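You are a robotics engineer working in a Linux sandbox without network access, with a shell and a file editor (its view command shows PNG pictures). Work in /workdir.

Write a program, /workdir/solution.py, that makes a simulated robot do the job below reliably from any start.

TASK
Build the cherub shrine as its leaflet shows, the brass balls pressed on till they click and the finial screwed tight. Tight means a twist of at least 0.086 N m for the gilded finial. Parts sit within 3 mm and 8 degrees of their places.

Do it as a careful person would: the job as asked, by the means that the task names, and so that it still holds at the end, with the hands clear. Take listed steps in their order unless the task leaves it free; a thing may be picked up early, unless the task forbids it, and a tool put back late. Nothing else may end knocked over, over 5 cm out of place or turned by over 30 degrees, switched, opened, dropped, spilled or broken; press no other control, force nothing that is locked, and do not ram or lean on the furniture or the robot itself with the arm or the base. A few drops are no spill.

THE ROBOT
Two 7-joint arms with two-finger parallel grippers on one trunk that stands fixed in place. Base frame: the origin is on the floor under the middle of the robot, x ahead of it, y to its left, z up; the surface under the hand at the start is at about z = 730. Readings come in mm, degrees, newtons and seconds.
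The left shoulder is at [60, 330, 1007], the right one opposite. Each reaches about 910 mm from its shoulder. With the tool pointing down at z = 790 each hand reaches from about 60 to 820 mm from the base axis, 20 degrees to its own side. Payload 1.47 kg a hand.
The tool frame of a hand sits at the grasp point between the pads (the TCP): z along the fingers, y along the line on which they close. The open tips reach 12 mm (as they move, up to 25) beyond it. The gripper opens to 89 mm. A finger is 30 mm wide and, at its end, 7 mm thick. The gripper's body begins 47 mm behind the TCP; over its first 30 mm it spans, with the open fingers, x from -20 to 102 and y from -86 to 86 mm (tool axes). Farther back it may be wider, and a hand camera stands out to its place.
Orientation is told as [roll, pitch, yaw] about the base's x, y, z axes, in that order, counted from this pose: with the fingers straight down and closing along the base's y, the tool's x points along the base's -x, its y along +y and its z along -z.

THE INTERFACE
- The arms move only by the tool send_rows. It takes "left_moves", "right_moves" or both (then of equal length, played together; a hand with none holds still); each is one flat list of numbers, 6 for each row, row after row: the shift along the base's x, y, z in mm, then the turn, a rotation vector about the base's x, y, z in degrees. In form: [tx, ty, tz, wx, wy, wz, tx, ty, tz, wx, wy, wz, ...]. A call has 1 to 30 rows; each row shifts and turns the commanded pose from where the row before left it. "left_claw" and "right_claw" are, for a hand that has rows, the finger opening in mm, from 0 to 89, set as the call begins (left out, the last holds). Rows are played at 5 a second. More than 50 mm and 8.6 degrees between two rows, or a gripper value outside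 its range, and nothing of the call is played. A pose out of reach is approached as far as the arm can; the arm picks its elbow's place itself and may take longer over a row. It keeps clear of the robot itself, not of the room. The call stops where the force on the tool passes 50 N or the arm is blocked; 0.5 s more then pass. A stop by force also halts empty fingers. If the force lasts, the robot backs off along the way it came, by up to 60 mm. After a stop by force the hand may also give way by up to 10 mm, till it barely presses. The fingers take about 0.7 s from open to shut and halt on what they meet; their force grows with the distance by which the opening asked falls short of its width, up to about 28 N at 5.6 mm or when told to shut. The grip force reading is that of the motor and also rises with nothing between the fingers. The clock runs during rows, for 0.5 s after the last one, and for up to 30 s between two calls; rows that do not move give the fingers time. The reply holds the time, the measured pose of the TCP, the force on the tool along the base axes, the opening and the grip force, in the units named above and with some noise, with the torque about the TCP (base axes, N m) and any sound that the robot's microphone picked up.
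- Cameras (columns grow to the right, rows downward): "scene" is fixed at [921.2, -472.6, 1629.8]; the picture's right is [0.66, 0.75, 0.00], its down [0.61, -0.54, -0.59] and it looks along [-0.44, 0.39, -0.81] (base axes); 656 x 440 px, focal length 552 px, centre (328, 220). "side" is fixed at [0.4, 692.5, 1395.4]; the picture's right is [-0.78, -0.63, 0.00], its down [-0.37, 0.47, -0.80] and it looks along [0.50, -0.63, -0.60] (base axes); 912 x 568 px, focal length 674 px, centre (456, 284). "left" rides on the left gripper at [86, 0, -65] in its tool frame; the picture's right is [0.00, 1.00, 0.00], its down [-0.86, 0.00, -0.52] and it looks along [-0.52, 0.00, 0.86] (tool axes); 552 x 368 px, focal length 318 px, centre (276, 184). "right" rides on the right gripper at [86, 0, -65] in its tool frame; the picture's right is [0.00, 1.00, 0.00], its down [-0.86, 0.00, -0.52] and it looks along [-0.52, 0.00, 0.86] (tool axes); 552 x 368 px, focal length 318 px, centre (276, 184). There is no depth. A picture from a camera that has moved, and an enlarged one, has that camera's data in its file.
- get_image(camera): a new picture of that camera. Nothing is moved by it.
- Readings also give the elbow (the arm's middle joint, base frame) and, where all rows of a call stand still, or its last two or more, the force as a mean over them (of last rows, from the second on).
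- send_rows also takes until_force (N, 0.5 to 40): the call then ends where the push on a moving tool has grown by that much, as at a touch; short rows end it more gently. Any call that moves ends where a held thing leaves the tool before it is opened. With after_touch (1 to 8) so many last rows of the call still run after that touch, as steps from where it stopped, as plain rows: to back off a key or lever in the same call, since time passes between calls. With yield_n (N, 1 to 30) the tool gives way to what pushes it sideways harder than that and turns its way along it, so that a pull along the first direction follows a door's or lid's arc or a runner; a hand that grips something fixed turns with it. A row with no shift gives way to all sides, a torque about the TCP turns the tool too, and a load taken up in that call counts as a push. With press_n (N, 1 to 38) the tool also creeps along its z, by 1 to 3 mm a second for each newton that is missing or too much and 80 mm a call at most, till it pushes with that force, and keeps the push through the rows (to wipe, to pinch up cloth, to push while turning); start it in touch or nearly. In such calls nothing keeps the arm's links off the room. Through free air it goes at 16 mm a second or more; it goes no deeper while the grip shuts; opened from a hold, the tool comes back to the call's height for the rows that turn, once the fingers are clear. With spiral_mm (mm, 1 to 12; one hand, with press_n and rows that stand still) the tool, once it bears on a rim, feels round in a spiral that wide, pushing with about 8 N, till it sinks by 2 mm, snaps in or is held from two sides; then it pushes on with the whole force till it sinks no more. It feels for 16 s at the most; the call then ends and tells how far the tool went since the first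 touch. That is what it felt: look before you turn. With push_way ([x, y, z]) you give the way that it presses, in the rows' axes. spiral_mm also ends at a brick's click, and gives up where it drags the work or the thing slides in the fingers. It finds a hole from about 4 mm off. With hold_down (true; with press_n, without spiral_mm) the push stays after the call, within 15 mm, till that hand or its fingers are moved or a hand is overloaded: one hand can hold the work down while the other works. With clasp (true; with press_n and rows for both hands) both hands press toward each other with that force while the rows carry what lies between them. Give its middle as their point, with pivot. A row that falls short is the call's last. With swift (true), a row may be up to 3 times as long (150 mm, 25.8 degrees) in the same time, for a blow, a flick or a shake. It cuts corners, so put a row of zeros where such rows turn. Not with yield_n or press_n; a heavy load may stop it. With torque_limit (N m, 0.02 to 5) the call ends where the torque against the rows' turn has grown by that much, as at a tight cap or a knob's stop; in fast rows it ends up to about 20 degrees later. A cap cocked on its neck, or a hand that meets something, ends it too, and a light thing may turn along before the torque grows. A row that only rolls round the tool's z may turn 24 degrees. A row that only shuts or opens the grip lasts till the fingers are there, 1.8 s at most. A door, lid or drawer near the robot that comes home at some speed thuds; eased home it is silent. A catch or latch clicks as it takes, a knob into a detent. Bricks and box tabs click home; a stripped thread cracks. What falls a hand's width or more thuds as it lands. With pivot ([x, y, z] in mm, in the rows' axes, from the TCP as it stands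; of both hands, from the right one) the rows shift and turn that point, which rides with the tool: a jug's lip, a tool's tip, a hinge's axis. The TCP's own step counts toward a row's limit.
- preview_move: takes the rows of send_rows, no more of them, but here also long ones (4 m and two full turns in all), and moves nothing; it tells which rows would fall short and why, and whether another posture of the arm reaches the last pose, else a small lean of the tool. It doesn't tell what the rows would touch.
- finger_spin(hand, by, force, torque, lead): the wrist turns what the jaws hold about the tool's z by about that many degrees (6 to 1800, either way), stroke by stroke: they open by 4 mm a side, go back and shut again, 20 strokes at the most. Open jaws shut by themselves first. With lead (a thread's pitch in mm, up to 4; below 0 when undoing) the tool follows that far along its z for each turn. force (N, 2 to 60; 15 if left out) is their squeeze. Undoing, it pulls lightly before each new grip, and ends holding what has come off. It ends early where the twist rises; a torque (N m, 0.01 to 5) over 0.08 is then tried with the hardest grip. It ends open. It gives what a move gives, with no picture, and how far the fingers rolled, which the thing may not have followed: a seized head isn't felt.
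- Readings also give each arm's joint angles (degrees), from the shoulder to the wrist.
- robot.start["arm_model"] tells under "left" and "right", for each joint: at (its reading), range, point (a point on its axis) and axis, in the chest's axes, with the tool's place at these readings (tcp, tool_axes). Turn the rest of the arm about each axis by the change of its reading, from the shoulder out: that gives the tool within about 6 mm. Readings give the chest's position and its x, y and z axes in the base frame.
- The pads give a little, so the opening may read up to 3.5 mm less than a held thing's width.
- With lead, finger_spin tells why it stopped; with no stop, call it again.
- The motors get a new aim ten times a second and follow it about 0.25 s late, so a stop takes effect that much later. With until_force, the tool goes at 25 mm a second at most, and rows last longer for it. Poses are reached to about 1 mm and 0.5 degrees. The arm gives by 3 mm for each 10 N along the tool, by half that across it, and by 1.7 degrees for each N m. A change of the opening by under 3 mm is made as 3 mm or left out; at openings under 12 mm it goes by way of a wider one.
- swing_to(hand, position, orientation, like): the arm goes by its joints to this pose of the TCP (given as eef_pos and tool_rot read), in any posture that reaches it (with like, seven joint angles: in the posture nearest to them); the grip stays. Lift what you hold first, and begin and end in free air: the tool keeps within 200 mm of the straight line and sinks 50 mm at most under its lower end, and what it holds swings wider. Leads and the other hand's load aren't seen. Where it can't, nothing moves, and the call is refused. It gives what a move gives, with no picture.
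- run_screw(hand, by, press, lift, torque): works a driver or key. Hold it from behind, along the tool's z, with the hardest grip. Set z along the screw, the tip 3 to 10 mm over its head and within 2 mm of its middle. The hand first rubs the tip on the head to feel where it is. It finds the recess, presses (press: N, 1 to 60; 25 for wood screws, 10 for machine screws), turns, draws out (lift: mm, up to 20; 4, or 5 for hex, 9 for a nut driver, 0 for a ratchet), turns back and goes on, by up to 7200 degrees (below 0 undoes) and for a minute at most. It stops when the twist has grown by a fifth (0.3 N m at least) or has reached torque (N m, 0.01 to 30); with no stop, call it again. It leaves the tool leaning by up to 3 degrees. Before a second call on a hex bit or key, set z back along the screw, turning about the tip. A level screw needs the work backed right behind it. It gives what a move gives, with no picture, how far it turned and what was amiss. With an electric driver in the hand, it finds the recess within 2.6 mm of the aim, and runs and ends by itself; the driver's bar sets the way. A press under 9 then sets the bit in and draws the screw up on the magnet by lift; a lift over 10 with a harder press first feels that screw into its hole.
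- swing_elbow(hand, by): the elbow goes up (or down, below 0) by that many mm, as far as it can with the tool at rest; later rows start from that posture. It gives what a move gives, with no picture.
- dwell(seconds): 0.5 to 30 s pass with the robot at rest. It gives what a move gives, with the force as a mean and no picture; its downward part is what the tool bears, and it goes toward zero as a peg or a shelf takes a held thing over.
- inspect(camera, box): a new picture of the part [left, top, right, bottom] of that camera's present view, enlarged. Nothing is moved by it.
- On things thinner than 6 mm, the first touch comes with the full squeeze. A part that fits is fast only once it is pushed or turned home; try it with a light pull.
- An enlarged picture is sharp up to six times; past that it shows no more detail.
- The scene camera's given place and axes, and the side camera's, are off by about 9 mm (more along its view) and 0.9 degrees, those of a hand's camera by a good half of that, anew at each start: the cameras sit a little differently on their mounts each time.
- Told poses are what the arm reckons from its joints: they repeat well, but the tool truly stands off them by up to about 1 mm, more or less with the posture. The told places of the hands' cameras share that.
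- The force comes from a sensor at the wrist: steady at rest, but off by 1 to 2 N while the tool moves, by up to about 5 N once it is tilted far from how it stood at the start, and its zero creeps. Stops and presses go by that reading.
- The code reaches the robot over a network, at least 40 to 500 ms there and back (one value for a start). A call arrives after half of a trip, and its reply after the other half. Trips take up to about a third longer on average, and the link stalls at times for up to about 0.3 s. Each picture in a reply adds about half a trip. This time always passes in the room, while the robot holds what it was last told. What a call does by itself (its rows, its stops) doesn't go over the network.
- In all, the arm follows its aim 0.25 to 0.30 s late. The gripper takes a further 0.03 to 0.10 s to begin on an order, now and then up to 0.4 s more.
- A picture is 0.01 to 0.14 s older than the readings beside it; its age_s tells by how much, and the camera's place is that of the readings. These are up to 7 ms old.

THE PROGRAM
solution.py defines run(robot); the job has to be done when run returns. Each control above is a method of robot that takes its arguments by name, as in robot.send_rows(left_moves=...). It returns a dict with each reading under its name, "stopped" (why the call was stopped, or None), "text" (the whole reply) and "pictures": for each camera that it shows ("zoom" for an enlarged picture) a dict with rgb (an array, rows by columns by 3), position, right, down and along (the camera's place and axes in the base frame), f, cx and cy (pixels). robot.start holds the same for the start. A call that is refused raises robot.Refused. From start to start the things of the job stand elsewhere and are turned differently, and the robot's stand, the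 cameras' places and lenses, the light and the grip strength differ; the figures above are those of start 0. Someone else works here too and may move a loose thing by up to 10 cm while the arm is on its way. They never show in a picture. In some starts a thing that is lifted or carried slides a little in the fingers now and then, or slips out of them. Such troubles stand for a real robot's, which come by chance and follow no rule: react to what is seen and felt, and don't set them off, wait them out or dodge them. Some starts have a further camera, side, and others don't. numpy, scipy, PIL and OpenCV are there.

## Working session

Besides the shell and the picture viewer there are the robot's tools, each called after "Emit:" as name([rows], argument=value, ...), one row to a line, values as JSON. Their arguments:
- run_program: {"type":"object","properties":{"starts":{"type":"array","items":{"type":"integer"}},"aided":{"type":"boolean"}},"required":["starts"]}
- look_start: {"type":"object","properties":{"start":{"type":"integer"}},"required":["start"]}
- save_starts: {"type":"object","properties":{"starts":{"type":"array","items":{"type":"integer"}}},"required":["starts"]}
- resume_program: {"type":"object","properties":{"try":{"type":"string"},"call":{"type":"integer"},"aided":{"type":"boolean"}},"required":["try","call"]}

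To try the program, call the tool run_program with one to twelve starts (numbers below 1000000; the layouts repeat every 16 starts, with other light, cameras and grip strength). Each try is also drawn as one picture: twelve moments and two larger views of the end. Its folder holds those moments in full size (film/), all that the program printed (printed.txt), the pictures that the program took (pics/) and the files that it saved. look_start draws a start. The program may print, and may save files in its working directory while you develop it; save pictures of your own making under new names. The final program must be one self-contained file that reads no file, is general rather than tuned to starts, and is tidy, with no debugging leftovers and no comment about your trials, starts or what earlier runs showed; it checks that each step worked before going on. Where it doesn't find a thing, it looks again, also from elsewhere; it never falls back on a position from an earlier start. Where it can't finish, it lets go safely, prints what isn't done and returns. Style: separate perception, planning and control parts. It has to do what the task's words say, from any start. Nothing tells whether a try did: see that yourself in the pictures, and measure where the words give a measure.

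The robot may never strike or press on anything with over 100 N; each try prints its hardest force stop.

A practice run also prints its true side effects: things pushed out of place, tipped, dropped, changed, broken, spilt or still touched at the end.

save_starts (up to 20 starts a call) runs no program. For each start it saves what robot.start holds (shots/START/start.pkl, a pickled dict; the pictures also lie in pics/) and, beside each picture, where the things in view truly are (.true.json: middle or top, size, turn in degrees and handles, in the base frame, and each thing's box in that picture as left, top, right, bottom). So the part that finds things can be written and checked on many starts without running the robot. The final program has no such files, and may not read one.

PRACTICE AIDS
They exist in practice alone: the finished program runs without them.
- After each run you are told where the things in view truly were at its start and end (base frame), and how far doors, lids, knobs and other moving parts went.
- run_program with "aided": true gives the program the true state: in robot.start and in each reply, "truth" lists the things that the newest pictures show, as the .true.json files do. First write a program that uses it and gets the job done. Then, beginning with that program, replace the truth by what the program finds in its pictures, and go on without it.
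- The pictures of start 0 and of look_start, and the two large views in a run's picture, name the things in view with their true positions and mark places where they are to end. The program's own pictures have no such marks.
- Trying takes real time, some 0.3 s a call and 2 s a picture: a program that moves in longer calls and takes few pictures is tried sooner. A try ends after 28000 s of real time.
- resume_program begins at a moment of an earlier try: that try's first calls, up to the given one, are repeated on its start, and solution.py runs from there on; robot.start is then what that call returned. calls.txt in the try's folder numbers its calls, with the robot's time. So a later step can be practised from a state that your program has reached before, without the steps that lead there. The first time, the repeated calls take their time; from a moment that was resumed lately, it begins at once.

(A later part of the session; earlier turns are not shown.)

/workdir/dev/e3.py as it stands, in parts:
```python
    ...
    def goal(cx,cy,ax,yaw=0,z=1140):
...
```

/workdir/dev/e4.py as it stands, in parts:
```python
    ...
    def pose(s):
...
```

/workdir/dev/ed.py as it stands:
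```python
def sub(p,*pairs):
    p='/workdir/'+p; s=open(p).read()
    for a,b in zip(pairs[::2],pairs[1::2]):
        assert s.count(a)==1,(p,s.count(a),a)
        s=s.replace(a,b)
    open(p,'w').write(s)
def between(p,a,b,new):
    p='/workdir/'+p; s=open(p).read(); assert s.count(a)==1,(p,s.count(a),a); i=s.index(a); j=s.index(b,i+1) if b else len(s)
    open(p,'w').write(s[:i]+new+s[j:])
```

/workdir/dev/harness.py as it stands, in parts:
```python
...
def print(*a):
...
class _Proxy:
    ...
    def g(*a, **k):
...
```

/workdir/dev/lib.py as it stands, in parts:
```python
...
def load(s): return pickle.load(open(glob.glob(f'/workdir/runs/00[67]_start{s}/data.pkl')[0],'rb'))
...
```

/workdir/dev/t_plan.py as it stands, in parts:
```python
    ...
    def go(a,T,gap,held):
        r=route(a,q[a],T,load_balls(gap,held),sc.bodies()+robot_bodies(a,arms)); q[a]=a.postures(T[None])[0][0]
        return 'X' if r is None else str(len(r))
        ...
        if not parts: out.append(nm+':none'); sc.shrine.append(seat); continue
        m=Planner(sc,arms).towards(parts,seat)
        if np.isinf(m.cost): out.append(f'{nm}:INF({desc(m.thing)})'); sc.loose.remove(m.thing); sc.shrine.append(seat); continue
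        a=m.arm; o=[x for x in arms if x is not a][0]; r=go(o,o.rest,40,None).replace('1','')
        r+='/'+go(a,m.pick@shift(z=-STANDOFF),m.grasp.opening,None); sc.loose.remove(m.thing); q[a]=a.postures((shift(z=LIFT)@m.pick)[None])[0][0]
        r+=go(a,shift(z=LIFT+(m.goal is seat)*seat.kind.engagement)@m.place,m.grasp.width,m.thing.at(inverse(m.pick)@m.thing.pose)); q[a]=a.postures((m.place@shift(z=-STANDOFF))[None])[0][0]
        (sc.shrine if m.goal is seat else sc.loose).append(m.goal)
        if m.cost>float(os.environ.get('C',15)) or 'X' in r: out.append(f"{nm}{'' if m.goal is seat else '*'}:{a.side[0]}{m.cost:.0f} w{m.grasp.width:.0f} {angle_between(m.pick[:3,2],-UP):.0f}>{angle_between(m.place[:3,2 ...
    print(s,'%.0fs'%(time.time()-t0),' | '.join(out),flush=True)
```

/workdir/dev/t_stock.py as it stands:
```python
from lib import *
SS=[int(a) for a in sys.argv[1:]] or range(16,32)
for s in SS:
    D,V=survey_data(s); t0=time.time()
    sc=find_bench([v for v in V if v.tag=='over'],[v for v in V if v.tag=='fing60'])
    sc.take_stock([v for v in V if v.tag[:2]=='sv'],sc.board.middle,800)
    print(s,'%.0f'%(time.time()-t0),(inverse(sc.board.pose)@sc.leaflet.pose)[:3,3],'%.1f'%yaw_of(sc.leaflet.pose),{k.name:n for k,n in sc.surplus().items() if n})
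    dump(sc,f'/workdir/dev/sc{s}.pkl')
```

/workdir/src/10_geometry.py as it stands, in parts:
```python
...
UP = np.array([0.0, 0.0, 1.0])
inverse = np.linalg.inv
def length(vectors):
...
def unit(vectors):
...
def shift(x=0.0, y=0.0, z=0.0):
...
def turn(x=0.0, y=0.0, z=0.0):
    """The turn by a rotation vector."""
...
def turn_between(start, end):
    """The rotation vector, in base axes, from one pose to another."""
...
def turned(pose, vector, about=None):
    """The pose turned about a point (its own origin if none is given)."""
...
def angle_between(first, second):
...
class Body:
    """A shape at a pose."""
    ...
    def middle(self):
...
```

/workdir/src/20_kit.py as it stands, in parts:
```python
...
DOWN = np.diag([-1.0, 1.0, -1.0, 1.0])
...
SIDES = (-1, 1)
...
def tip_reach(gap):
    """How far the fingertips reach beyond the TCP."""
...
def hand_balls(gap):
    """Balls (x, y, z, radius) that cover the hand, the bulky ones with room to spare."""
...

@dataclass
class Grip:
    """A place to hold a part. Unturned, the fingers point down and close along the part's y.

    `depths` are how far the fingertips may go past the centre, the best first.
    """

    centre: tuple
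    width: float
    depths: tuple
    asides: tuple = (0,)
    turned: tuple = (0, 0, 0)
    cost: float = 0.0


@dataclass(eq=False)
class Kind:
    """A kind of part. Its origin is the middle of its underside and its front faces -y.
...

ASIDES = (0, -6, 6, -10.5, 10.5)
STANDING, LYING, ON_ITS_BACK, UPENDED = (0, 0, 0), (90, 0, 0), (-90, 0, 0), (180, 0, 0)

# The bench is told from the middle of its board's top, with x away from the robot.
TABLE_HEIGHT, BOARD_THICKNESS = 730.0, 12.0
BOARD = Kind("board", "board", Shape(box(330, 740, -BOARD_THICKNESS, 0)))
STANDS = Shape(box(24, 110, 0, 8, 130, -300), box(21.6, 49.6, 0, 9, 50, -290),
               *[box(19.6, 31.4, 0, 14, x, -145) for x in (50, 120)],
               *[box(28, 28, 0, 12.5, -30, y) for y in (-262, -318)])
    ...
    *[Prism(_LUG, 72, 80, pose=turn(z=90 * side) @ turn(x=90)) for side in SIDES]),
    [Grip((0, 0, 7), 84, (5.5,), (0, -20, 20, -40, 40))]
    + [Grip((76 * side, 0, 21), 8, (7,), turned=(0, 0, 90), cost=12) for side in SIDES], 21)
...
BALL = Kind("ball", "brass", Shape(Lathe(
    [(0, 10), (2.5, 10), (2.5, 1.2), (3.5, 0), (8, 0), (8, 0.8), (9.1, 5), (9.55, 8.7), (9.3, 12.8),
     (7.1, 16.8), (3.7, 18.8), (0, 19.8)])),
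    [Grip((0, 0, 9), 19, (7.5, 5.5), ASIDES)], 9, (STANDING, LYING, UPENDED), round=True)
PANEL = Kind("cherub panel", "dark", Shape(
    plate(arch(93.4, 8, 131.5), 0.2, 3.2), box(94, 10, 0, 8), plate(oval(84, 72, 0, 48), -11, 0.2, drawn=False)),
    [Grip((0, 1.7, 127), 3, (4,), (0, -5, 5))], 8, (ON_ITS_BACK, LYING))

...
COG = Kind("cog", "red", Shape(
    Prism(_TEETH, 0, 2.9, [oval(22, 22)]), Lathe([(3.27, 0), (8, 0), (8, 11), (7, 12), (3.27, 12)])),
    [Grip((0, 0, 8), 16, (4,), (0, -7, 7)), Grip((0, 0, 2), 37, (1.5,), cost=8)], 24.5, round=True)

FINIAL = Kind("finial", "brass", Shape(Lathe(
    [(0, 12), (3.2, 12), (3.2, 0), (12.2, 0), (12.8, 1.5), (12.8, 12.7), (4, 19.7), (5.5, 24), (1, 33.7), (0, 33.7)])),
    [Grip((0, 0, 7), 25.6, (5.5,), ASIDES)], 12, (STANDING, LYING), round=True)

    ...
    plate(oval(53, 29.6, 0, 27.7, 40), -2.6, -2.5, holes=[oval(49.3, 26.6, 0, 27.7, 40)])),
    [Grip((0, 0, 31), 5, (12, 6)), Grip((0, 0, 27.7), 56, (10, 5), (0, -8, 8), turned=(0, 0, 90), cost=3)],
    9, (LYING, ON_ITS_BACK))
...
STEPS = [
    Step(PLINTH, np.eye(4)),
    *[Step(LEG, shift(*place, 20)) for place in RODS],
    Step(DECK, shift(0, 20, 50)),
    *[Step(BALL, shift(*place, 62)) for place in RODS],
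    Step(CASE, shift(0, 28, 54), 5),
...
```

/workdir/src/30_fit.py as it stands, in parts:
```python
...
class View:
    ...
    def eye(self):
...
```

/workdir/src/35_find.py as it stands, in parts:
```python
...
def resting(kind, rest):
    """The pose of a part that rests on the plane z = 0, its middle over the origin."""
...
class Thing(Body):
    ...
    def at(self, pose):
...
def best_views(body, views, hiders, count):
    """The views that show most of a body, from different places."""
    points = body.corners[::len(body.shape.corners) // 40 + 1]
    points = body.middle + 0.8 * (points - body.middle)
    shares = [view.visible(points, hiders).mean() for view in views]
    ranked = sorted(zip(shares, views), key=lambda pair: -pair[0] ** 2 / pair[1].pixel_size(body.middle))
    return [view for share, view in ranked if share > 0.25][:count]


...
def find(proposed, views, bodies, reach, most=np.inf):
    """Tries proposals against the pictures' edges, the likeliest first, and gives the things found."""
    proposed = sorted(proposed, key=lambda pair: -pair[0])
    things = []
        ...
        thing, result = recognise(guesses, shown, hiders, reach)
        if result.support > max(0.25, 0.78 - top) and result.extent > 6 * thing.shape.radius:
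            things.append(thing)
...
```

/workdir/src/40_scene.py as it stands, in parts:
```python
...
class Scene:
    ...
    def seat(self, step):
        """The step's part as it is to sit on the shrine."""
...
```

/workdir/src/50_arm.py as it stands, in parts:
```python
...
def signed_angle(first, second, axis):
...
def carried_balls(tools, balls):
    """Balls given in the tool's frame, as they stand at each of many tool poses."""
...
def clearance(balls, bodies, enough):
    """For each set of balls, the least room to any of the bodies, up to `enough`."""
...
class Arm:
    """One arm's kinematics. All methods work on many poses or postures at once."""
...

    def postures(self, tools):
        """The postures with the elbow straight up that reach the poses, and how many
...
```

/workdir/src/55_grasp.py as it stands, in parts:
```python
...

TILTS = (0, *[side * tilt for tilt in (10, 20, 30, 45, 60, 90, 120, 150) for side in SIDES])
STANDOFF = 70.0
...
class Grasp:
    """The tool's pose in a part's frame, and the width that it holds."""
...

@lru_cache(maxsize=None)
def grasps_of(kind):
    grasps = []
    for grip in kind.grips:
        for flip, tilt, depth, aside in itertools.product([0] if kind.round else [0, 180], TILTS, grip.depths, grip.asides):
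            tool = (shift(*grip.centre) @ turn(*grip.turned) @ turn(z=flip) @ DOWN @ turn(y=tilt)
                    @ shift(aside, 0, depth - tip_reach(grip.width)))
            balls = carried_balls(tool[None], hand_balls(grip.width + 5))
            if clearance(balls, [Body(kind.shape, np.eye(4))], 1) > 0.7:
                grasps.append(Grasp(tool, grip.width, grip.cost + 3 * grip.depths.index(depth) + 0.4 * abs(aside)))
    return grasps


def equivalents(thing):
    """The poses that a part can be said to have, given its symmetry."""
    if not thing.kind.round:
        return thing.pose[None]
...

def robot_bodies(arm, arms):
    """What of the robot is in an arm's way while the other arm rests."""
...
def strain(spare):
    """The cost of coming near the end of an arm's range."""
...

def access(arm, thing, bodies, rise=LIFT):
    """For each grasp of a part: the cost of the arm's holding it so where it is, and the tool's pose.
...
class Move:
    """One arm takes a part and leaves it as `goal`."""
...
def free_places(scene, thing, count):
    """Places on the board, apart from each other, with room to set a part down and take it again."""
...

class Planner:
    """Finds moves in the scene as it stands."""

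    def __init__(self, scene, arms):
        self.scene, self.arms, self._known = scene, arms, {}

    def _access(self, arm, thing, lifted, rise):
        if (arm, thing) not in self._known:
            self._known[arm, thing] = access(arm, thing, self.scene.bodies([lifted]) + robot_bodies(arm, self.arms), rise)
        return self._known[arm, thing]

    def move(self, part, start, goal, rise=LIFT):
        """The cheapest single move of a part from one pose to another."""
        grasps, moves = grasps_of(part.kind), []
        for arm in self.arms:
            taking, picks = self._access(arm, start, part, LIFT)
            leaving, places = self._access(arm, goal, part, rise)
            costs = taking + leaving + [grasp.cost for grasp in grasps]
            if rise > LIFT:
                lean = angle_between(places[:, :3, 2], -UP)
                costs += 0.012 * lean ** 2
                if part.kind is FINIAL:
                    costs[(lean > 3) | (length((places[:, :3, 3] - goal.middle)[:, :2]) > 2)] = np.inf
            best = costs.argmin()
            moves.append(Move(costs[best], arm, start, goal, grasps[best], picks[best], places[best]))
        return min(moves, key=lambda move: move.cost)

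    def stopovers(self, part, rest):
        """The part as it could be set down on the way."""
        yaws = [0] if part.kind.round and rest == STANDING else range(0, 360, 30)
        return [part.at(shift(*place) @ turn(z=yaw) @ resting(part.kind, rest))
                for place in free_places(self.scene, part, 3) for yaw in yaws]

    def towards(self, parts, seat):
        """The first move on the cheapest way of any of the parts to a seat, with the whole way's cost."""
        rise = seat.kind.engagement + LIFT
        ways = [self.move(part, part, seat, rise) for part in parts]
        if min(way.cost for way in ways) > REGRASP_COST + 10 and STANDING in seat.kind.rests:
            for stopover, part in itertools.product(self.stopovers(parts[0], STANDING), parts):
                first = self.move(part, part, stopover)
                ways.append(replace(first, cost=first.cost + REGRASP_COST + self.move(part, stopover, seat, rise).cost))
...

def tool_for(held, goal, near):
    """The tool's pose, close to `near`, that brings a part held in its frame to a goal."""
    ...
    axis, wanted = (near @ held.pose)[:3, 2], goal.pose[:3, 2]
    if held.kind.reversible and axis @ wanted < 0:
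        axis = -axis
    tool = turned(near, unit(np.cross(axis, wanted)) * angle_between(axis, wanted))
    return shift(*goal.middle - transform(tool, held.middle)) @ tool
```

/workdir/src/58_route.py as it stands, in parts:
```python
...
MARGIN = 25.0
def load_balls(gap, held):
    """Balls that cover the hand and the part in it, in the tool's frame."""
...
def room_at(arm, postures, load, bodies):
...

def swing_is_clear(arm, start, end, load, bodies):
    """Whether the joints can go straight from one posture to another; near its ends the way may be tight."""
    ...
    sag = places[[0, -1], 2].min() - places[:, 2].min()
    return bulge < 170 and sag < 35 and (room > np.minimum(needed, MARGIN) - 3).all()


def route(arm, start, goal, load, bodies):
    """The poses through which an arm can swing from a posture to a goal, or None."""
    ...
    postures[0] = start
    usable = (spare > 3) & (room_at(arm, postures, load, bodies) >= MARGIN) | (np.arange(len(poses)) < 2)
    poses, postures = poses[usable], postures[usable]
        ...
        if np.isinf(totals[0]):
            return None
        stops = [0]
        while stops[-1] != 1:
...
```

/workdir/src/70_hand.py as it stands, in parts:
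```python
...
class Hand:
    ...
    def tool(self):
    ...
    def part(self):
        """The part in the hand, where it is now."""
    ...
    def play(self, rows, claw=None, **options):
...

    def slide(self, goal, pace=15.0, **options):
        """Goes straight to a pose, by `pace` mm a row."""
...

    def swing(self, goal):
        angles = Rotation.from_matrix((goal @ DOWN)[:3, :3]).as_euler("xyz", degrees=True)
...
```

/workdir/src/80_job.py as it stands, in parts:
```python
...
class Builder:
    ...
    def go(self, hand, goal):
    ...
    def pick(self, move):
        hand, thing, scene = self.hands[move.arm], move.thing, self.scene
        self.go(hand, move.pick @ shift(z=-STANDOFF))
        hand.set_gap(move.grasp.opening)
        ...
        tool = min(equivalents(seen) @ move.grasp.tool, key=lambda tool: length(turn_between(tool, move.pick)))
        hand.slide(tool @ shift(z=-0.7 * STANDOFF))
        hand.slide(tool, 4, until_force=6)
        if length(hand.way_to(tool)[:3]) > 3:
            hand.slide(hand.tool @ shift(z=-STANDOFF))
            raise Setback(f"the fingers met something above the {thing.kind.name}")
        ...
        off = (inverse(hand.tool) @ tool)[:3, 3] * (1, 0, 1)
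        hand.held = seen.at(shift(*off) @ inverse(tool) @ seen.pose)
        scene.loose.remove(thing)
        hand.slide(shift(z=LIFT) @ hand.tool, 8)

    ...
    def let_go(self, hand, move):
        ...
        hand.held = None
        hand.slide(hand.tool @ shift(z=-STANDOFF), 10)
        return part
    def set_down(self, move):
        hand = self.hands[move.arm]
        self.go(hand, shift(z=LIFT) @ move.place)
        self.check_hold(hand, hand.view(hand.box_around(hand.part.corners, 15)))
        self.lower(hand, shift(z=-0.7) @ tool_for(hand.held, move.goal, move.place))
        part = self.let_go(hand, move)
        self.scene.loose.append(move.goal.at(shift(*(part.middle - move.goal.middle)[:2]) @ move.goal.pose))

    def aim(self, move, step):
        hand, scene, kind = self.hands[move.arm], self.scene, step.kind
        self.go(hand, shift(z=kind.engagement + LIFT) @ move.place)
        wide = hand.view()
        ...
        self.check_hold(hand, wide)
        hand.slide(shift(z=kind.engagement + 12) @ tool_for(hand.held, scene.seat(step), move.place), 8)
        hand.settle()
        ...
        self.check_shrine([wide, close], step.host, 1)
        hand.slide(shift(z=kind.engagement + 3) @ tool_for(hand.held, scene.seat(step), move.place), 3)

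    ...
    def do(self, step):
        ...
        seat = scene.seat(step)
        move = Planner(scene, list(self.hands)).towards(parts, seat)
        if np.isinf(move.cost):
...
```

```bash
cd /workdir/dev; python3 - <<'E'
from ed import *
sub('src/55_grasp.py','(10, 20, 30, 45,','(8, 15, 22, 30, 45,')
sub('src/35_find.py','result.extent > 6 *','result.extent > 4 *','if share > 0.25]','if share > 0.1]')
E
(python3 t_stock.py 22 23 24 25 26; python3 t_plan.py 16 17 18 19 20 21 22 23) > /tmp/o1 2>&1 & (python3 t_stock.py 27 28 29 30 31; sleep 20; python3 t_plan.py 31 30 29 28 27 26 25 24) > /tmp/o2 2>&1; wait; cat /tmp/o1 /tmp/o2
```

```text
22 17 [221.02  56.04 -11.44] -89.4 {'leg': -1, 'cup': 1}
23 22 [205.76 -10.98 -11.05] -85.7 {'ball': 1, 'finial': -1}
24 25 [232.03  68.   -11.67] -84.8 {}
25 20 [239.63 -30.61 -11.27] -84.9 {'ball': 1, 'finial': -1}
26 16 [190.25   0.59 -11.11] -90.2 {}
16 14s leg:INF(leg [288, 326, 740] up-0.0 s0.42) | ball:INF(ball [434, -439, 740] up-0.1 s0.58) | fini:INF(finial [336, 57, 755] up-0.1 s0.40) | meda:INF(medallion [531, -338, 764] up1.0 s0.74)
17 22s fini:INF(finial [524, 175, 755] up0.0 s0.44) | cand:none | meda:l15 w56 15>15 /22
18 27s leg:l27 w21 60>30 /22 | fini:INF(finial [514, 126, 755] up-0.0 s0.55) | meda:INF(medallion [490, -389, 764] up1.0 s0.70)
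19 30s leg:r21 w21 63>22 /22 | leg:l27 w21 60>30 2/12 | ball:INF(ball [401, -147, 751] up-1.0 s0.52) | ball:INF(ball [547, -367, 739] up0.1 s0.52) | case:INF(timer case [748, 349, 755] up0.1 s0.37) | wing:r26 w6 5>8 /23 | fini:INF(finial [414, 98, 755] up0.0 s0.45) | cand*:r52 w14 31>60 2/13 | cand:INF(candle [1030, -310, 737] up0.0 s0.40) | meda:none
20 23s leg:l27 w21 60>30 /22 | leg:INF(leg [443, 238, 740] up0.0 s0.45) | pane:INF(cherub panel [768, -299, 808] up1.0 s0.63) | wing:INF(wing [760, -170, 775] up1.0 s0.74) | cog:INF(cog [790, 90, 748] up1.0 s0.37) | fini:INF(finial [711, 312, 755] up0.0 s0.46) | meda:INF(medallion [690, -289, 764] up1.0 s0.72)
21 24s ball:INF(ball [517, -363, 740] up0.0 s0.75) | case:l43 w84 45>45 /12 | fini:INF(finial [652, 319, 755] up0.0 s0.49)
22 27s leg:l27 w21 59>30 /22 | leg:none | fini:INF(finial [345, 158, 755] up-0.0 s0.43) | cand:r16 w14 22>22 /34 | meda:l79 w56 60>60 2/22
23 30s leg:l27 w21 59>30 /13 | wing:l3 w6 6>0 /3X | fini:none | cand*:r42 w14 29>60 2/13 | meda:l40 w56 45>45 /32
27 24 [226.17   2.56 -11.41] -86.2 {}
28 18 [241.11   0.37 -10.57] -102.8 {}
29 16 [195.69 -27.91 -10.91] -90.1 {}
30 16 [233.93  -1.68 -11.17] -95.7 {}
31 16 [229.71 -30.85 -11.85] -82.0 {'candle': 1}
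31 31s leg:l27 w21 58>30 /12 | leg:r27 w21 60>30 2/21 | leg:r27 w21 60>30 /11 | fini:INF(finial [380, 296, 755] up0.0 s0.53) | cand*:r42 w14 30>60 /23 | meda:INF(medallion [589, -339, 763] up1.0 s0.73)
30 25s fini:INF(finial [327, -161, 755] up0.0 s0.40)
29 27s leg:INF(leg [299, 238, 741] up-0.0 s0.40) | ball:r32 w19 64>22 /12 | fini:INF(finial [349, 134, 756] up-0.0 s0.49) | cup:INF(cup [629, -347, 741] up0.0 s0.43)
28 30s leg*:r38 w21 29>60 /21 | fini:INF(finial [471, 204, 755] up0.0 s0.45) | cand*:r44 w14 29>60 /12
27 30s leg:INF(leg [239, 390, 740] up-0.0 s0.42) | leg:INF(leg [238, 340, 741] up0.0 s0.46) | leg:INF(leg [243, 248, 741] up0.0 s0.48) | fini:INF(finial [284, 125, 755] up-0.1 s0.50) | meda:l22 w56 15>15 2/22
26 30s case*:l43 w6 45>45 /12 | fini:INF(finial [625, 70, 755] up0.1 s0.48) | cup:l5 w22 8>8 2/3X | meda:l24 w56 30>30 /22
25 22s fini:none | meda:l23 w56 15>15 2/22
24 16s cog:INF(cog [508, 236, 748] up1.0 s0.30) | fini:INF(finial [277, 236, 755] up-0.0 s0.43) | cup*:r44 w22 27>60 /22 | meda:l22 w56 15>15 /22
```

```bash
cd /workdir/dev; python3 - <<'E'
from ed import *
between('src/50_arm.py','    def postures(',None,'''    def _reach(self, tools, rolls):
        """The arm, its elbow straight up, when the wrist's hinge lies at given angles round the tool.

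        Gives how far the hinge is from square to the forearm, and the arm's directions.
        """
        (x, y, along), cos, sin = tools[:, :3, :3].transpose(2, 0, 1), np.cos(rolls)[..., None], np.sin(rolls)[..., None]
        hinge = cos * y + sin * x
        wrist = tools[:, :3, 3] - self.shoulder + self._last.imag * along + self._last.real * (cos * x - sin * y)
        aim = np.hypot(wrist[..., 0], wrist[..., 1]) + 1j * wrist[..., 2]
        outward = wrist * (1, 1, 0) / aim.real[..., None]
        upper, lower = abs(self._upper), abs(self._lower)
        bend = np.arccos(np.clip((abs(aim) ** 2 + upper ** 2 - lower ** 2) / (2 * upper * abs(aim)), -1, 1))
        elbow = upper * np.exp(1j * (np.angle(aim) + bend))
        rise = np.angle((aim - elbow) / self._lower)
        forearm = np.sin(rise)[..., None] * outward - np.cos(rise)[..., None] * UP
        return (forearm * hinge).sum(-1), (outward, bend, elbow, rise, forearm, hinge)

    def postures(self, tools):
        """The postures that reach the poses, and how many degrees each keeps from the joints'
        limits, from full stretch and from a locked wrist."""
        step, along = np.pi / 6, tools[:, :3, 2]
        skews, (outward, *_, hinge) = self._reach(tools, step * np.arange(13)[:, None])
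        level = np.cross(outward, hinge)[:-1, :, 2] + 2
        crossings = np.diff(np.sign(skews), axis=0)
        rolls = step * (np.argmax([level * (crossings > 0), level * (crossings < 0)], axis=1) + 0.5)
        for span in (step / 2, step / 10, step / 50):
            before, after = self._reach(tools, np.array([rolls - span, rolls + span]))[0]
            slope = (after - before) / (2 * span) + 1e-9
            rolls -= np.clip((before + after) / (2 * slope), -2 * span, 2 * span)
        skews, (outward, bend, elbow, rise, forearm, hinge) = self._reach(tools, rolls)
        lean = np.angle(elbow / self._upper, deg=True)
        angles = np.stack([np.angle(outward @ (1, 1j, 0), deg=True), -lean, 0 * lean, np.degrees(rise) - lean,
                           signed_angle(np.cross(UP, outward), hinge, forearm), signed_angle(forearm, along, hinge),
                           np.degrees(rolls) - self._roll], -1)
        postures = (self.FOLDED + angles * self._signs + 180) % 360 - 180
        spare = np.min([(postures - self.limits[0]).min(-1), (self.limits[1] - postures).min(-1),
                        2 * np.degrees(bend), 2 * np.degrees(abs(slope)) - 5, 100 - 2e4 * abs(skews)], axis=0)
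        best = (np.minimum(spare, 15) - 0.05 * abs(postures[..., 4])).argmax(0), range(len(tools))
        return postures[best], spare[best]

    def within_reach(self, tools):
        """The poses, drawn toward the shoulder by up to 40 mm where the arm would be overstretched."""
        root = tools[:, :3, 3] + self._last.imag * tools[:, :3, 2] - self.shoulder
        across = unit(np.cross(tools[:, :3, 2], np.cross(root, tools[:, :3, 2])))
        excess = length(root - self._last.real * across) - abs(self._upper) - abs(self._lower) + 5
        drawn = tools.copy()
        drawn[:, :3, 3] -= np.clip(1.1 * excess, 0, 40)[:, None] * unit(root * (1, 1, 0))
        return drawn
''')
between('src/55_grasp.py','TILTS =','@dataclass(eq=False)\nclass Grasp','''TILTS = np.arange(-150, 151, 7.5)
STANDOFF = 70.0
LIFT = 35.0
REGRASP_COST = 25.0


''')
between('src/55_grasp.py','@lru_cache(maxsize=None)\ndef grasps_of','def equivalents','''@lru_cache(maxsize=None)
def grasps_of(kind):
    grasps = []
    for grip in kind.grips:
        pads = [(0, depth) for depth in grip.depths] + [(side * aside, grip.depths[-1]) for aside in grip.asides for side in SIDES]
        for flip, (aside, depth) in itertools.product([0] if kind.round else [0, 180], pads):
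            tools = (shift(*grip.centre) @ turn(*grip.turned) @ turn(z=flip) @ DOWN @ [turn(y=tilt) for tilt in TILTS]
                     @ shift(aside, 0, depth - tip_reach(grip.width)))
            room = clearance(carried_balls(tools, hand_balls(grip.width + 5)), [Body(kind.shape, np.eye(4))], 1)
            cost = grip.cost + 0.4 * (grip.depths[0] - depth + abs(aside))
            grasps += [Grasp(tool, grip.width, cost) for tool in tools[room > 0.7]]
    return grasps


''')
between('src/55_grasp.py','def access(','@dataclass\nclass Move','''def access(arm, thing, bodies, sunk):
    """For each grasp of a part: the cost of the arm's holding it so where it is, and the tool's pose.

    The hand comes or goes along its fingers when empty. With the part it goes straight up or
    down, at least as far as the part is `sunk` into its seat.
    """
    grasps = grasps_of(thing.kind)
    tools = equivalents(thing) @ np.array([grasp.tool for grasp in grasps])[:, None]
    openings = np.repeat([grasp.opening for grasp in grasps], tools.shape[1])
    flat = tools.reshape(-1, 4, 4)
    lean = angle_between(flat[:, :3, 2], -UP)
    spares, rooms, stance = np.full(len(flat), 90.0), np.where(lean < 65, 8.0, 0), np.zeros((len(flat), 7))
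    for back, up in ((0, 0), (STANDOFF, 0), (0, sunk + LIFT), (0, sunk + 8), (10, 0), (30, 0)):
        live = np.flatnonzero((rooms > 0.8) & (spares > 3))
        poses = shift(z=up) @ flat[live] @ shift(z=-back)
        if back + up - sunk > 10:
            poses = arm.within_reach(poses)
        postures, spare = arm.postures(poses)
        if not back + up:
            stance[live] = postures
        spares[live] = np.minimum(spares[live], spare * (abs(postures - stance[live]).max(1) < 45))
        for opening in set(openings[live]):
            same = (openings[live] == opening) & (spares[live] > 3)
            balls = np.concatenate([carried_balls(poses[same], hand_balls(opening)), arm.balls(postures[same])], 1)
            room = clearance(balls, bodies, 8) if back + up else 8.0 * (clearance(balls, bodies, 1) > 0.8)
            rooms[live[same]] = np.minimum(rooms[live[same]], room)
    costs = np.where(rooms > 0.8, 0.1 * lean + strain(spares) + 24 / np.maximum(rooms, 0.8) - 3, np.inf)
    costs = costs.reshape(tools.shape[:2])
    return costs.min(1), tools[range(len(tools)), costs.argmin(1)]


''')
between('src/55_grasp.py','class Planner','def tool_for','''class Planner:
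    """Finds the moves that bring a part to a seat, in the scene as it stands."""

    def __init__(self, scene, arms, seat):
        self.scene, self.arms, self.seat, self._known = scene, arms, seat, {}

    def _access(self, arm, part, thing):
        if (arm, thing) not in self._known:
            bodies = self.scene.bodies([part]) + robot_bodies(arm, self.arms)
            costs, tools = access(arm, thing, bodies, thing.kind.engagement if thing is self.seat else 0)
            if thing is self.seat:
                lean = angle_between(tools[:, :3, 2], -UP)
                costs += 0.012 * lean ** 2
                if thing.kind is FINIAL:
                    costs[(lean > 3) | (length((tools[:, :3, 3] - thing.middle)[:, :2]) > 2)] = np.inf
            self._known[arm, thing] = costs, tools
        return self._known[arm, thing]

    def move(self, part, start, goal):
        """The cheapest single move of a part from one pose to another."""
        grasps, moves = grasps_of(part.kind), []
        for arm in self.arms:
            (taking, picks), (leaving, places) = self._access(arm, part, start), self._access(arm, part, goal)
            costs = taking + leaving + [grasp.cost for grasp in grasps]
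            best = costs.argmin()
            moves.append(Move(costs[best], arm, start, goal, grasps[best], picks[best], places[best]))
        return min(moves, key=lambda move: move.cost)

    def stopovers(self, part, rest):
        """The part as it could be set down on the way."""
        yaws = [0] if part.kind.round and rest == STANDING else range(0, 360, 45)
        return [part.at(shift(*place) @ turn(z=yaw) @ resting(part.kind, rest))
                for place in free_places(self.scene, part, 3) for yaw in yaws]

    def first_move(self, parts):
        """The first move on the cheapest way of any of the parts to the seat, with the whole way's cost."""
        remaining = {self.seat: 0.0}

        def onward(part, start):
            moves = [self.move(part, start, goal) for goal, cost in remaining.items() if np.isfinite(cost)]
            return min((replace(move, cost=move.cost + remaining[move.goal]) for move in moves), key=lambda move: move.cost)

        for hops, rest in enumerate((STANDING, LYING, None), 1):
            best = min((onward(part, part) for part in parts), key=lambda move: move.cost)
            if best.cost < hops * (REGRASP_COST + 8) or rest not in self.seat.kind.rests:
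                return best
            remaining.update({stopover: REGRASP_COST + onward(best.thing, stopover).cost
                              for stopover in self.stopovers(best.thing, rest)})


''')
sub('src/20_kit.py','ASIDES = (0, -6, 6, -10.5, 10.5)\n','','asides: tuple = (0,)','asides: tuple = ()','(5.5,), (0, -20, 20, -40, 40))','(5.5,), (20, 40))','(4,), (0, -5, 5))','(4,), (5,))',
 'Grip((0, 0, 8), 16, (4,), (0, -7, 7))','Grip((0, 0, 9), 16, (5, 3.5), ASIDES)','(10, 5), (0, -8, 8)','(10, 5), (8,)','Grip((0, 0, 7), 25.6, (5.5,)','Grip((0, 0, 8.5), 25.6, (7, 5)')
s=open('/workdir/src/20_kit.py').read().replace('ASIDES','(6, 10.5)'); open('/workdir/src/20_kit.py','w').write(s)
sub('src/80_job.py','Planner(scene, list(self.hands)).towards(parts, seat)','Planner(scene, list(self.hands), seat).first_move(parts)')
sub('dev/t_plan.py','Planner(sc,arms).towards(parts,seat)','Planner(sc,arms,seat).first_move(parts)','        r=route(a,q[a]','        T=a.within_reach(T[None])[0]; r=route(a,q[a]','a.postures((shift(z=LIFT)@m.pick)[None])','a.postures(a.within_reach((shift(z=LIFT)@m.pick)[None]))','a.postures((m.place@shift(z=-STANDOFF))[None])','a.postures(a.within_reach((m.place@shift(z=-STANDOFF))[None]))',"get('C',15)","get('C',30)")
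E
cat > /tmp/x.py <<'E'
from lib import *
a=Arm('left',load(16)['start']); rng=np.random.default_rng(0)
T=np.array([shift(*rng.uniform((230,-300,760),(800,500,1000)))@turn(z=rng.uniform(0,360))@DOWN@turn(y=rng.uniform(-60,60)) for _ in range(3000)])
t=time.time(); q,sp=a.postures(T); print(time.time()-t,(sp>3).mean()); ok=sp>3
E=a.tools(q[ok])-T[ok]; print(abs(E[:,:3,3]).max(),abs(E[:,:3,:3]).max(),(q[ok,5]<0).mean(),(abs(q[ok,4])>100).mean())
E
python3 - < /tmp/x.py
(python3 t_plan.py 16 17 18 19 20 21 22 23) > /tmp/o1 2>&1 & (python3 t_plan.py 31 30 29 28 27 26 25 24) > /tmp/o2 2>&1; wait; cat /tmp/o1 /tmp/o2
```

```text
0.0179440975189209 0.714
0.36958579236454625 0.00043898756047758416 0.07703081232492998 0.04481792717086835
16 33s leg*:r57 w21 8>8 /22 | ball:INF(ball [434, -439, 740] up-0.1 s0.58) | fini:INF(finial [336, 57, 755] up-0.1 s0.40) | meda:r32 w56 37>38 /12
17 29s fini:INF(finial [524, 175, 755] up0.0 s0.44) | cand:none
18 30s fini:INF(finial [514, 126, 755] up-0.0 s0.55)
19 30s ball*:r51 w19 1>8 /12 | ball:INF(ball [401, -147, 751] up-1.0 s0.52) | case*:l46 w84 24>60 2/13 | fini:INF(finial [414, 98, 755] up0.0 s0.45) | cand:r35 w14 53>37 2/14 | cand:INF(candle [1030, -310, 737] up0.0 s0.40) | meda:none
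20 30s leg*:l55 w21 0>0 /11 | pane:INF(cherub panel [768, -299, 808] up1.0 s0.63) | fini:INF(finial [711, 312, 755] up0.0 s0.46) | cup:r10 w22 7>8 /1X | cup:r6 w22 15>15 /X3 | meda:r30 w56 23>23 /2X
21 24s ball:r7 w19 7>8 /1X | ball:INF(ball [517, -363, 740] up0.0 s0.75) | case:l36 w84 52>37 /12 | fini:INF(finial [652, 319, 755] up0.0 s0.49)
22 28s leg:none | fini:INF(finial [345, 158, 755] up-0.0 s0.43) | cand:r13 w14 23>22 /3X | meda:r32 w56 37>37 /22
23 28s fini:none | cand*:r42 w14 36>53 2/13 | meda:l40 w56 45>45 /22
31 37s fini:INF(finial [380, 296, 755] up0.0 s0.53) | cand*:r42 w14 37>53 /23 | meda:r30 w56 37>37 /14
30 30s fini*:l39 w26 29>60 /22
29 37s leg*:r55 w21 1>0 /22 | ball:r32 w19 64>23 /12 | fini:INF(finial [349, 134, 756] up-0.0 s0.49) | cup*:r50 w22 3>0 2/13 | cand:l1 w14 0>0 /2X
28 31s leg*:r37 w21 29>60 /22 | fini:INF(finial [471, 204, 755] up0.0 s0.45) | cand*:r44 w14 37>53 2/12
27 36s leg:r34 w21 53>37 /22 | leg*:r56 w21 7>8 /X1 | leg*:l61 w21 16>15 /22 | fini:INF(finial [284, 125, 755] up-0.1 s0.50)
26 30s case:l32 w6 60>30 /12 | fini:INF(finial [625, 70, 755] up0.1 s0.48) | cup:l3 w22 7>7 2/3X
25 29s fini:none
24 19s cog:l12 w16 15>15 /2X | fini:INF(finial [277, 236, 755] up-0.0 s0.43) | cup*:r41 w22 27>60 /22
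```

```bash
cd /workdir/dev; cat > /tmp/x.py <<'E'
from lib import *
sc=ld('sc16.pkl'); st=load(16)['start']; arms=[Arm(x,st) for x in('left','right')]
def show(P,part,t):
    G=grasps_of(t.kind)
    for a in arms:
        c,T=P._access(a,part,t); print(a.side[0],desc(t),sorted({round(np.degrees(np.arctan2(-g.tool[0,2],-g.tool[2,2]))) for g,x in zip(G,c) if np.isfinite(x)}))
for kind,k in ((BALL,9),(FINIAL,15)):
    while len(sc.shrine)<k: sc.shrine.append(sc.seat(STEPS[len(sc.shrine)]))
    sc.loose=[t for t in sc.loose if t.kind in {s.kind for s in STEPS[k:]}]
    f=[t for t in sc.loose if t.kind is kind and abs(t.pose[2,2])<.5][0]
    P=Planner(sc,arms,sc.seat(STEPS[k]))
    for t in [f,P.seat]+P.stopovers(f,STANDING)[:1]+P.stopovers(f,LYING)[:2]: show(P,f,t)
E
python3 - < /tmp/x.py
```

```text
l ball [434, -439, 740] up-0.1 s0.58 [135, 142, 150]
r ball [434, -439, 740] up-0.1 s0.58 [-128, -120, -112, -105, -98, -90, -68, -60, -53, -45, 53, 60, 68, 90, 98, 105, 112, 120, 128, 135, 142]
l ball [588, -88, 814] up1.0 s1.00 [-60, -53, -45, -38, -30, -23, -15, -7, 0, 7, 15, 23, 30, 38, 45, 53, 60]
r ball [588, -88, 814] up1.0 s1.00 [-60, -53, -45, -38, -30, -23, -15, -7, 0, 7, 15, 23, 30, 38, 45, 53, 60]
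l ball [405, 181, 751] up1.0 s0.58 [-45, -38, -30, -23, -15, -7, 0, 7, 15, 23, 30, 38, 45, 53, 60]
r ball [405, 181, 751] up1.0 s0.58 [-45, -38, -30, -23, -15, -7, 0, 7, 15, 23, 30, 38, 45, 53, 60]
l ball [405, 181, 751] up0.0 s0.58 [-128, -120, -112, -105, -98, -90, -82, -75, -68, -60, -53, -45, -38, -30, 53, 60, 68, 75, 82, 90, 98, 105, 112, 120, 128, 135, 142, 150]
r ball [405, 181, 751] up0.0 s0.58 [-112, -105, -98, -90, -82, -75, -68, -60, -53, -38, 53, 60, 68, 75, 82, 90, 98, 105, 112]
l ball [405, 181, 751] up0.0 s0.58 [-135, -128, -105, -98, -90, -82, -75, -68, -60, -53, -45, -38, 53, 60, 68, 75, 82, 90, 98, 105]
r ball [405, 181, 751] up0.0 s0.58 [-135, -128, -120, -112, -105, -98, -90, -82, -75, -68, -60, -53, -45, -38, 53, 60, 68, 75, 82, 90, 98, 105, 112, 120, 128, 135, 142]
l finial [336, 57, 755] up-0.1 s0.40 [-142, -135, -128, -120, -112, -105, -98, -90, -82, -75, -68, -60, -53, -45, -38, -30, 53, 60, 68, 75, 82, 90, 98, 105, 112, 120, 128, 135, 142, 150]
r finial [336, 57, 755] up-0.1 s0.40 [53, 60, 68, 75, 82, 90, 98, 105, 112, 128, 135, 142, 150]
l finial [543, -23, 948] up1.0 s1.00 [0]
r finial [543, -23, 948] up1.0 s1.00 [0]
l finial [363, 163, 759] up1.0 s0.40 [-53, -45, -38, -30, -23, -15, -7, 0, 7, 15, 23, 30, 38, 45, 53, 60]
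r finial [363, 163, 759] up1.0 s0.40 [-60, -53, -45, -38, -30, -23, -15, -7, 0, 7, 15, 23, 30, 38, 45, 53, 60]
l finial [363, 163, 755] up0.0 s0.40 [-135, -128, -120, -112, -105, -98, -90, -82, -75, -68, -60, -53, -45, -38, -30, 45, 53, 60, 68, 75, 82, 90, 98, 105, 112, 120, 128, 135, 142]
r finial [363, 163, 755] up0.0 s0.40 [-120, -112, -105, -98, -90, -82, -75, -68, -60, -53, -45, -38, -30, 45, 53, 60, 68, 75, 82, 90, 98, 105, 112, 120]
l finial [363, 163, 755] up0.0 s0.40 [-128, -105, -98, -90, -82, -75, -68, 60, 68, 75, 82, 90, 98, 105, 128]
r finial [363, 163, 755] up0.0 s0.40 [-135, -128, -120, -112, -105, -98, -90, -82, -75, -68, -60, 60, 68, 75, 82, 90, 98, 105, 112, 120, 128, 135, 142]
```

```bash
cd /workdir/dev; python3 - <<'E'
from ed import *
sub('src/55_grasp.py','def robot_bodies','''def leanings(thing):
    """The poses in which a part can be let go so that it comes to stand as it does.

    A round part may lean on its rim, since it rights itself.
    """
    if not thing.kind.round or abs(thing.pose[2, 2]) < 0.9:
        return equivalents(thing)
    corners = thing.shape.corners
    rim = corners[corners[:, 2] < 0.1, 0].max()
    most = min(24, 0.6 * np.degrees(np.arctan2(rim, thing.shape.middle[2])))
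    return np.concatenate([equivalents(thing) @ turned(np.eye(4), (0, side * most, 0), np.array([side * rim, 0, 0]))
                           for side in (0, *SIDES)])


def robot_bodies''',
'''def access(arm, thing, bodies, sunk):
    """For each grasp of a part: the cost of the arm's holding it so where it is, and the tool's pose.''','''def access(arm, kind, poses, bodies, sunk):
    """For each grasp of a part: the least cost of the arm's holding it at one of the poses, and the tool's pose.''',
'''    grasps = grasps_of(thing.kind)
    tools = equivalents(thing) @ np''','''    grasps = grasps_of(kind)
    askew = abs(abs(poses[:, 2, 2]) - abs(poses[0, 2, 2])) > 0.005
    tools = poses @ np''',
'costs = costs.reshape(tools.shape[:2])','costs = costs.reshape(tools.shape[:2]) + 3 * askew',
'''    def _access(self, arm, part, thing):
        if (arm, thing) not in self._known:''','''    def _access(self, arm, part, thing, variants):
        if (arm, thing, variants) not in self._known:''',
'access(arm, thing, bodies, thing','access(arm, thing.kind, variants(thing), bodies, thing',
'''            self._known[arm, thing] = costs, tools
        return self._known[arm, thing]''','''            self._known[arm, thing, variants] = costs, tools
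        return self._known[arm, thing, variants]''',
'''            (taking, picks), (leaving, places) = self._access(arm, part, start), self._access(arm, part, goal)
''','''            taking, picks = self._access(arm, part, start, equivalents)
            leaving, places = self._access(arm, part, goal, equivalents if goal is self.seat else leanings)
''',
'''                if thing.kind is FINIAL:
                    costs[(lean > 3) | (length((tools[:, :3, 3] - thing.middle)[:, :2]) > 2)] = np.inf
''','''                off_axis = length((tools[:, :3, 3] - thing.middle)[:, :2])
                most = {FINIAL: 2, BALL: 16}.get(thing.kind, np.inf)
                costs[np.maximum(lean, off_axis) > most] = np.inf
''')
sub('dev/t_plan.py',"r=route(a,q[a],T,load_balls(gap,held),sc.bodies()+robot_bodies(a,arms));","A=(a,q[a],T,load_balls(gap,held),sc.bodies()+robot_bodies(a,arms)); r=route(*A); r is None and dump(A,f'/tmp/route{s}_{len(sc.shrine)}.pkl');")
E
rm -f /tmp/route*; (python3 t_plan.py 16 20 21 22) > /tmp/o1 2>&1 & (python3 t_plan.py 29 27 26 24) > /tmp/o2 2>&1; wait; cat /tmp/o1 /tmp/o2
cat > /tmp/r.py <<'E'
from lib import *
for f in sorted(glob.glob('/tmp/route*.pkl')):
    a,q,T,L,B=ld(f); q1,sp=a.postures(T[None]); print(f[10:],a.side,q.round(),q1[0].round(),sp.round(),room_at(a,np.r_[[q],q1],L,B).round(1),a.tools(q[None])[0,:3,3].round(),T[:3,3].round(), route(a,q,a.rest,L,B) is not None, route(a,q1[0],a.rest,L,B) is not None)
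E
python3 - < /tmp/r.py
```

```text
16 52s leg*:r38 w21 8>62 /22 | ball*:r68 w19 6>0 /12 | ball*:r38 w19 8>59 /12 | fini*:r38 w26 19>53 /22 | meda:r32 w56 37>38 /12
20 39s leg*:l38 w21 15>55 /12 | ball*:r33 w19 22>23 /22 | pane:INF(cherub panel [768, -299, 808] up1.0 s0.63) | fini*:l38 w26 52>16 /11 | cup:r10 w22 7>8 /1X | cup:r6 w22 15>15 /X3 | meda:r30 w56 23>23 /2X
21 36s ball:r7 w19 7>8 /1X | ball*:r38 w19 7>59 /12 | case:l36 w84 52>37 /22 | fini*:l38 w26 14>53 /13
22 28s leg:none | fini*:r36 w26 39>31 /21 | cand:r13 w14 23>22 /3X | meda:r32 w56 37>37 /22
29 51s leg*:r38 w21 14>55 /22 | ball*:l38 w19 4>59 /22 | fini*:r36 w26 38>31 /X2 | cup*:r38 w22 5>59 2/12 | cand:l1 w14 0>0 /2X
27 62s leg:r34 w21 53>37 /22 | leg*:r38 w21 7>62 /32 | leg*:l41 w21 31>40 /22 | fini*:r36 w26 41>31 /22
26 34s case:l32 w6 60>30 /12 | fini*:l37 w26 33>31 /22 | cup:l3 w22 7>7 2/3X
24 24s cog:l12 w16 15>15 /2X | fini*:r38 w26 23>46 /22 | cup*:l40 w22 4>59 2/22
20_16.pkl right [-12.  21.   0. 118.  10.  45.  56.] [ 34.  65.   0.  38.  -8.  78. -84.] [16.] [25.  11.5] [ 551. -418.  801.] [666.  46. 841.] True False
20_17.pkl right [ 35.  62.   0.  38.  -8.  80. -84.] [  16.   56.    0.   57.  -13.   58. -128.] [37.] [19.1 21.9] [657.  51. 868.] [ 779. -163.  842.] False True
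20_20.pkl right [   4.   29.    0.  112.   -5.   16. -171.] [ 41.  59.   0.  49. -20.  84. -56.] [29.] [24.9 16.8] [ 686. -288.  816.] [609.  37. 836.] True False
21_7.pkl right [ 16.  29.   0. 108.  -4.  36.  19.] [ 31.  62.   0.  37.   5.  75. -46.] [16.] [15.1 25. ] [ 624. -169.  805.] [681.  62. 876.] True True
22_19.pkl right [ 15.  18.   0. 126.  39.  26. -79.] [ 34.   3.   0. 135. -35.  37.  92.] [46.] [ 4.5 19.9] [ 572. -170.  820.] [ 472. -110.  864.] True True
24_14.pkl left [   8.   19.    0.  119.   11.   55. -150.] [ 26.  -7.   0. 122.   6.  51. -23.] [59.] [ 4.8 25. ] [507. 236. 809.] [ 499.  100. 1010.] False True
26_17.pkl left [  51.   46.    0.   77.   -8.   54. -110.] [  48.   19.    0.  116.   -9.   40. -125.] [50.] [13.9 11.5] [ 500. -171.  810.] [429. -63. 838.] False True
29_15.pkl right [-23. -43.   0. 126.   0.  97. -23.] [45. 58.  0. 55. 22. 98. 35.] [34.] [25.  22.7] [ 285. -425. 1130.] [395. 140. 827.] True False
29_19.pkl left [  45.    7.    0.  135.   -0.   38. -135.] [ 32.  40.   0.  77.  -0.  63. -58.] [59.] [12.2 12.7] [369.  24. 821.] [605. -15. 865.] False True
```

```bash
cd /workdir/dev; python3 - <<'E'
from ed import *
sub('src/55_grasp.py','''    """The poses that a part can be said to have, given its symmetry."""
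''','''    """The poses that a part can be said to have, given its symmetry and the panel's play in a slot."""
    if thing.kind is PANEL:
        return thing.pose @ [turned(np.eye(4), (lean, 0, 0), 100 * UP) for lean in (0, -2, 2)]
''','> 0.005','> 1e-4','if thing is self.seat else 0)','if thing is self.seat else STAND_DEPTH)',
'(0, sunk + LIFT), (0, sunk + 8), (10, 0), (30, 0))','(0, sunk + LIFT), (0, sunk + 3), (10, 0), (30, 0))','if back + up - sunk > 10:','if max(back, up - sunk) > 10:','LIFT = 35.0','LIFT = 30.0')
sub('src/20_kit.py','TABLE_HEIGHT, BOARD_THICKNESS = 730.0, 12.0','TABLE_HEIGHT, BOARD_THICKNESS, STAND_DEPTH = 730.0, 12.0, 14.0','31.4, 0, 14,','31.4, 0, STAND_DEPTH,')
sub('src/58_route.py','def swing_is_clear(arm, start, end, load, bodies):','def swing_is_clear(arm, start, end, load, bodies, margin):','np.minimum(needed, MARGIN) - 3','0.85 * np.minimum(needed, margin) - 1',
'def route(arm, start, goal, load, bodies):','def route(arm, start, goal, load, bodies, margin=MARGIN):','load, bodies) >= MARGIN) |','load, bodies) >= margin) |','            return None\n','            return route(arm, start, goal, load, bodies, 0.45 * margin) if margin > 10 else None\n')
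between('src/70_hand.py','    def slide(','    def swing','''    def slide(self, *goals, pace=15.0, **options):
        """Goes straight from pose to pose, by about `pace` mm a row."""
        poses = [self.tool, *goals]
        ways = [np.r_[(end - start)[:3, 3], turn_between(start, end)] for start, end in zip(poses, poses[1:])]
        counts = np.array([max(length(way[:3]) / pace, length(way[3:]) / 5) for way in ways])
        counts = (counts * min(1, (30 - len(ways)) / (counts.sum() + 1e-9))).astype(int) + 1
        return self.play(np.repeat(ways / counts[:, None], counts, 0), **options)

    def beside(self, tool, back=0.0, up=0.0):
        """A pose behind or above another, as far as the arm reaches."""
        pose = shift(z=up) @ tool @ shift(z=-back)
        return self.arm.within_reach(pose[None])[0]

    def back_off(self):
        tool = self.tool
        self.slide(tool @ shift(z=-10), self.beside(tool, back=30), self.beside(tool, back=STANDOFF))

''')
sub('src/80_job.py','self.go(hand, move.pick @ shift(z=-STANDOFF))','self.go(hand, hand.beside(move.pick, back=STANDOFF))',
'''        hand.slide(tool @ shift(z=-0.7 * STANDOFF))
        hand.slide(tool, 4, until_force=6)
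''','''        hand.slide(hand.beside(tool, back=50))
        hand.slide(hand.beside(tool, back=30), tool @ shift(z=-10), tool, pace=4, until_force=6)
''','''[:3]) > 3:
            hand.slide(hand.tool @ shift(z=-STANDOFF))''','''[:3]) > 3:
            hand.back_off()''','''opening)
            hand.slide(hand.tool @ shift(z=-STANDOFF))''','''opening)
            hand.back_off()''','hand.slide(hand.tool @ shift(z=-STANDOFF), 10)','hand.back_off()',
'hand.slide(shift(z=LIFT) @ hand.tool, 8)','hand.slide(shift(z=STAND_DEPTH + 3) @ hand.tool, hand.beside(tool, up=STAND_DEPTH + LIFT), pace=7)',
'self.go(hand, shift(z=LIFT) @ move.place)','self.go(hand, hand.beside(move.place, up=STAND_DEPTH + LIFT))',
'self.go(hand, shift(z=kind.engagement + LIFT) @ move.place)','self.go(hand, hand.beside(move.place, up=kind.engagement + LIFT))',
'move.place), 8)','move.place), pace=8)','move.place), 3)','move.place), pace=3)',
'seen.at(shift(*off) @ inverse(tool) @ seen.pose)','seen.at(shift(*off) @ (inverse(tool) @ seen.pose if seen.kind is COG else inverse(move.grasp.tool)))',
'''        self.lower(hand, shift(z=-0.7) @ tool_for(hand.held, move.goal, move.place))
        part = self.let_go(hand, move)
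        self.scene.loose.append(move.goal.at(shift(*(part.middle - move.goal.middle)[:2]) @ move.goal.pose))
''','''        tool = tool_for(hand.held, move.goal.at(move.place @ inverse(move.grasp.tool)), move.place)
        hand.slide(shift(z=8) @ tool)
        self.lower(hand, shift(z=-0.5) @ tool)
        self.let_go(hand, move)
        self.scene.loose.append(move.goal)
''')
sub('src/55_grasp.py','''    if held.kind.reversible and axis @ wanted < 0:
        axis = -axis
''','')
sub('dev/t_plan.py','shift(z=LIFT)@m.pick','shift(z=LIFT+14)@m.pick','(m.goal is seat)*seat.kind.engagement','(seat.kind.engagement if m.goal is seat else 14)')
E
rm -f /tmp/route*; (python3 t_plan.py 20 22) > /tmp/o1 2>&1 & (python3 t_plan.py 29 26) > /tmp/o2 2>&1; wait; cat /tmp/o1 /tmp/o2; python3 - < /tmp/r.py; ./mk.sh
```

```text
Traceback (most recent call last):
  File "/workdir/dev/t_plan.py", line 15, in <module>
    a=m.arm; o=[x for x in arms if x is not a][0]; r=go(o,o.rest,40,None).replace('1','')
                                                     ~~^^^^^^^^^^^^^^^^^^
  File "/workdir/dev/t_plan.py", line 8, in go
    T=a.within_reach(T[None])[0]; A=(a,q[a],T,load_balls(gap,held),sc.bodies()+robot_bodies(a,arms)); r=route(*A); r is None and dump(A,f'/tmp/route{s}_{len(sc.shrine)}.pkl'); q[a]=a.postures(T[None])[0][0]
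                                                                                                        ~~~~~^^^^
  File "/workdir/src/58_route.py", line 56, in route
    if leg not in checked and not swing_is_clear(arm, *postures[list(leg)], load, bodies):
                                  ~~~~~~~~~~~~~~^^^^^^^^^^^^^^^^^^^^^^^^^^^^^^^^^^^^^^^^^
TypeError: swing_is_clear() missing 1 required positional argument: 'margin'
Traceback (most recent call last):
  File "/workdir/dev/t_plan.py", line 15, in <module>
    a=m.arm; o=[x for x in arms if x is not a][0]; r=go(o,o.rest,40,None).replace('1','')
                                                     ~~^^^^^^^^^^^^^^^^^^
  File "/workdir/dev/t_plan.py", line 8, in go
    T=a.within_reach(T[None])[0]; A=(a,q[a],T,load_balls(gap,held),sc.bodies()+robot_bodies(a,arms)); r=route(*A); r is None and dump(A,f'/tmp/route{s}_{len(sc.shrine)}.pkl'); q[a]=a.postures(T[None])[0][0]
                                                                                                        ~~~~~^^^^
  File "/workdir/src/58_route.py", line 56, in route
    if leg not in checked and not swing_is_clear(arm, *postures[list(leg)], load, bodies):
                                  ~~~~~~~~~~~~~~^^^^^^^^^^^^^^^^^^^^^^^^^^^^^^^^^^^^^^^^^
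TypeError: swing_is_clear() missing 1 required positional argument: 'margin'
```

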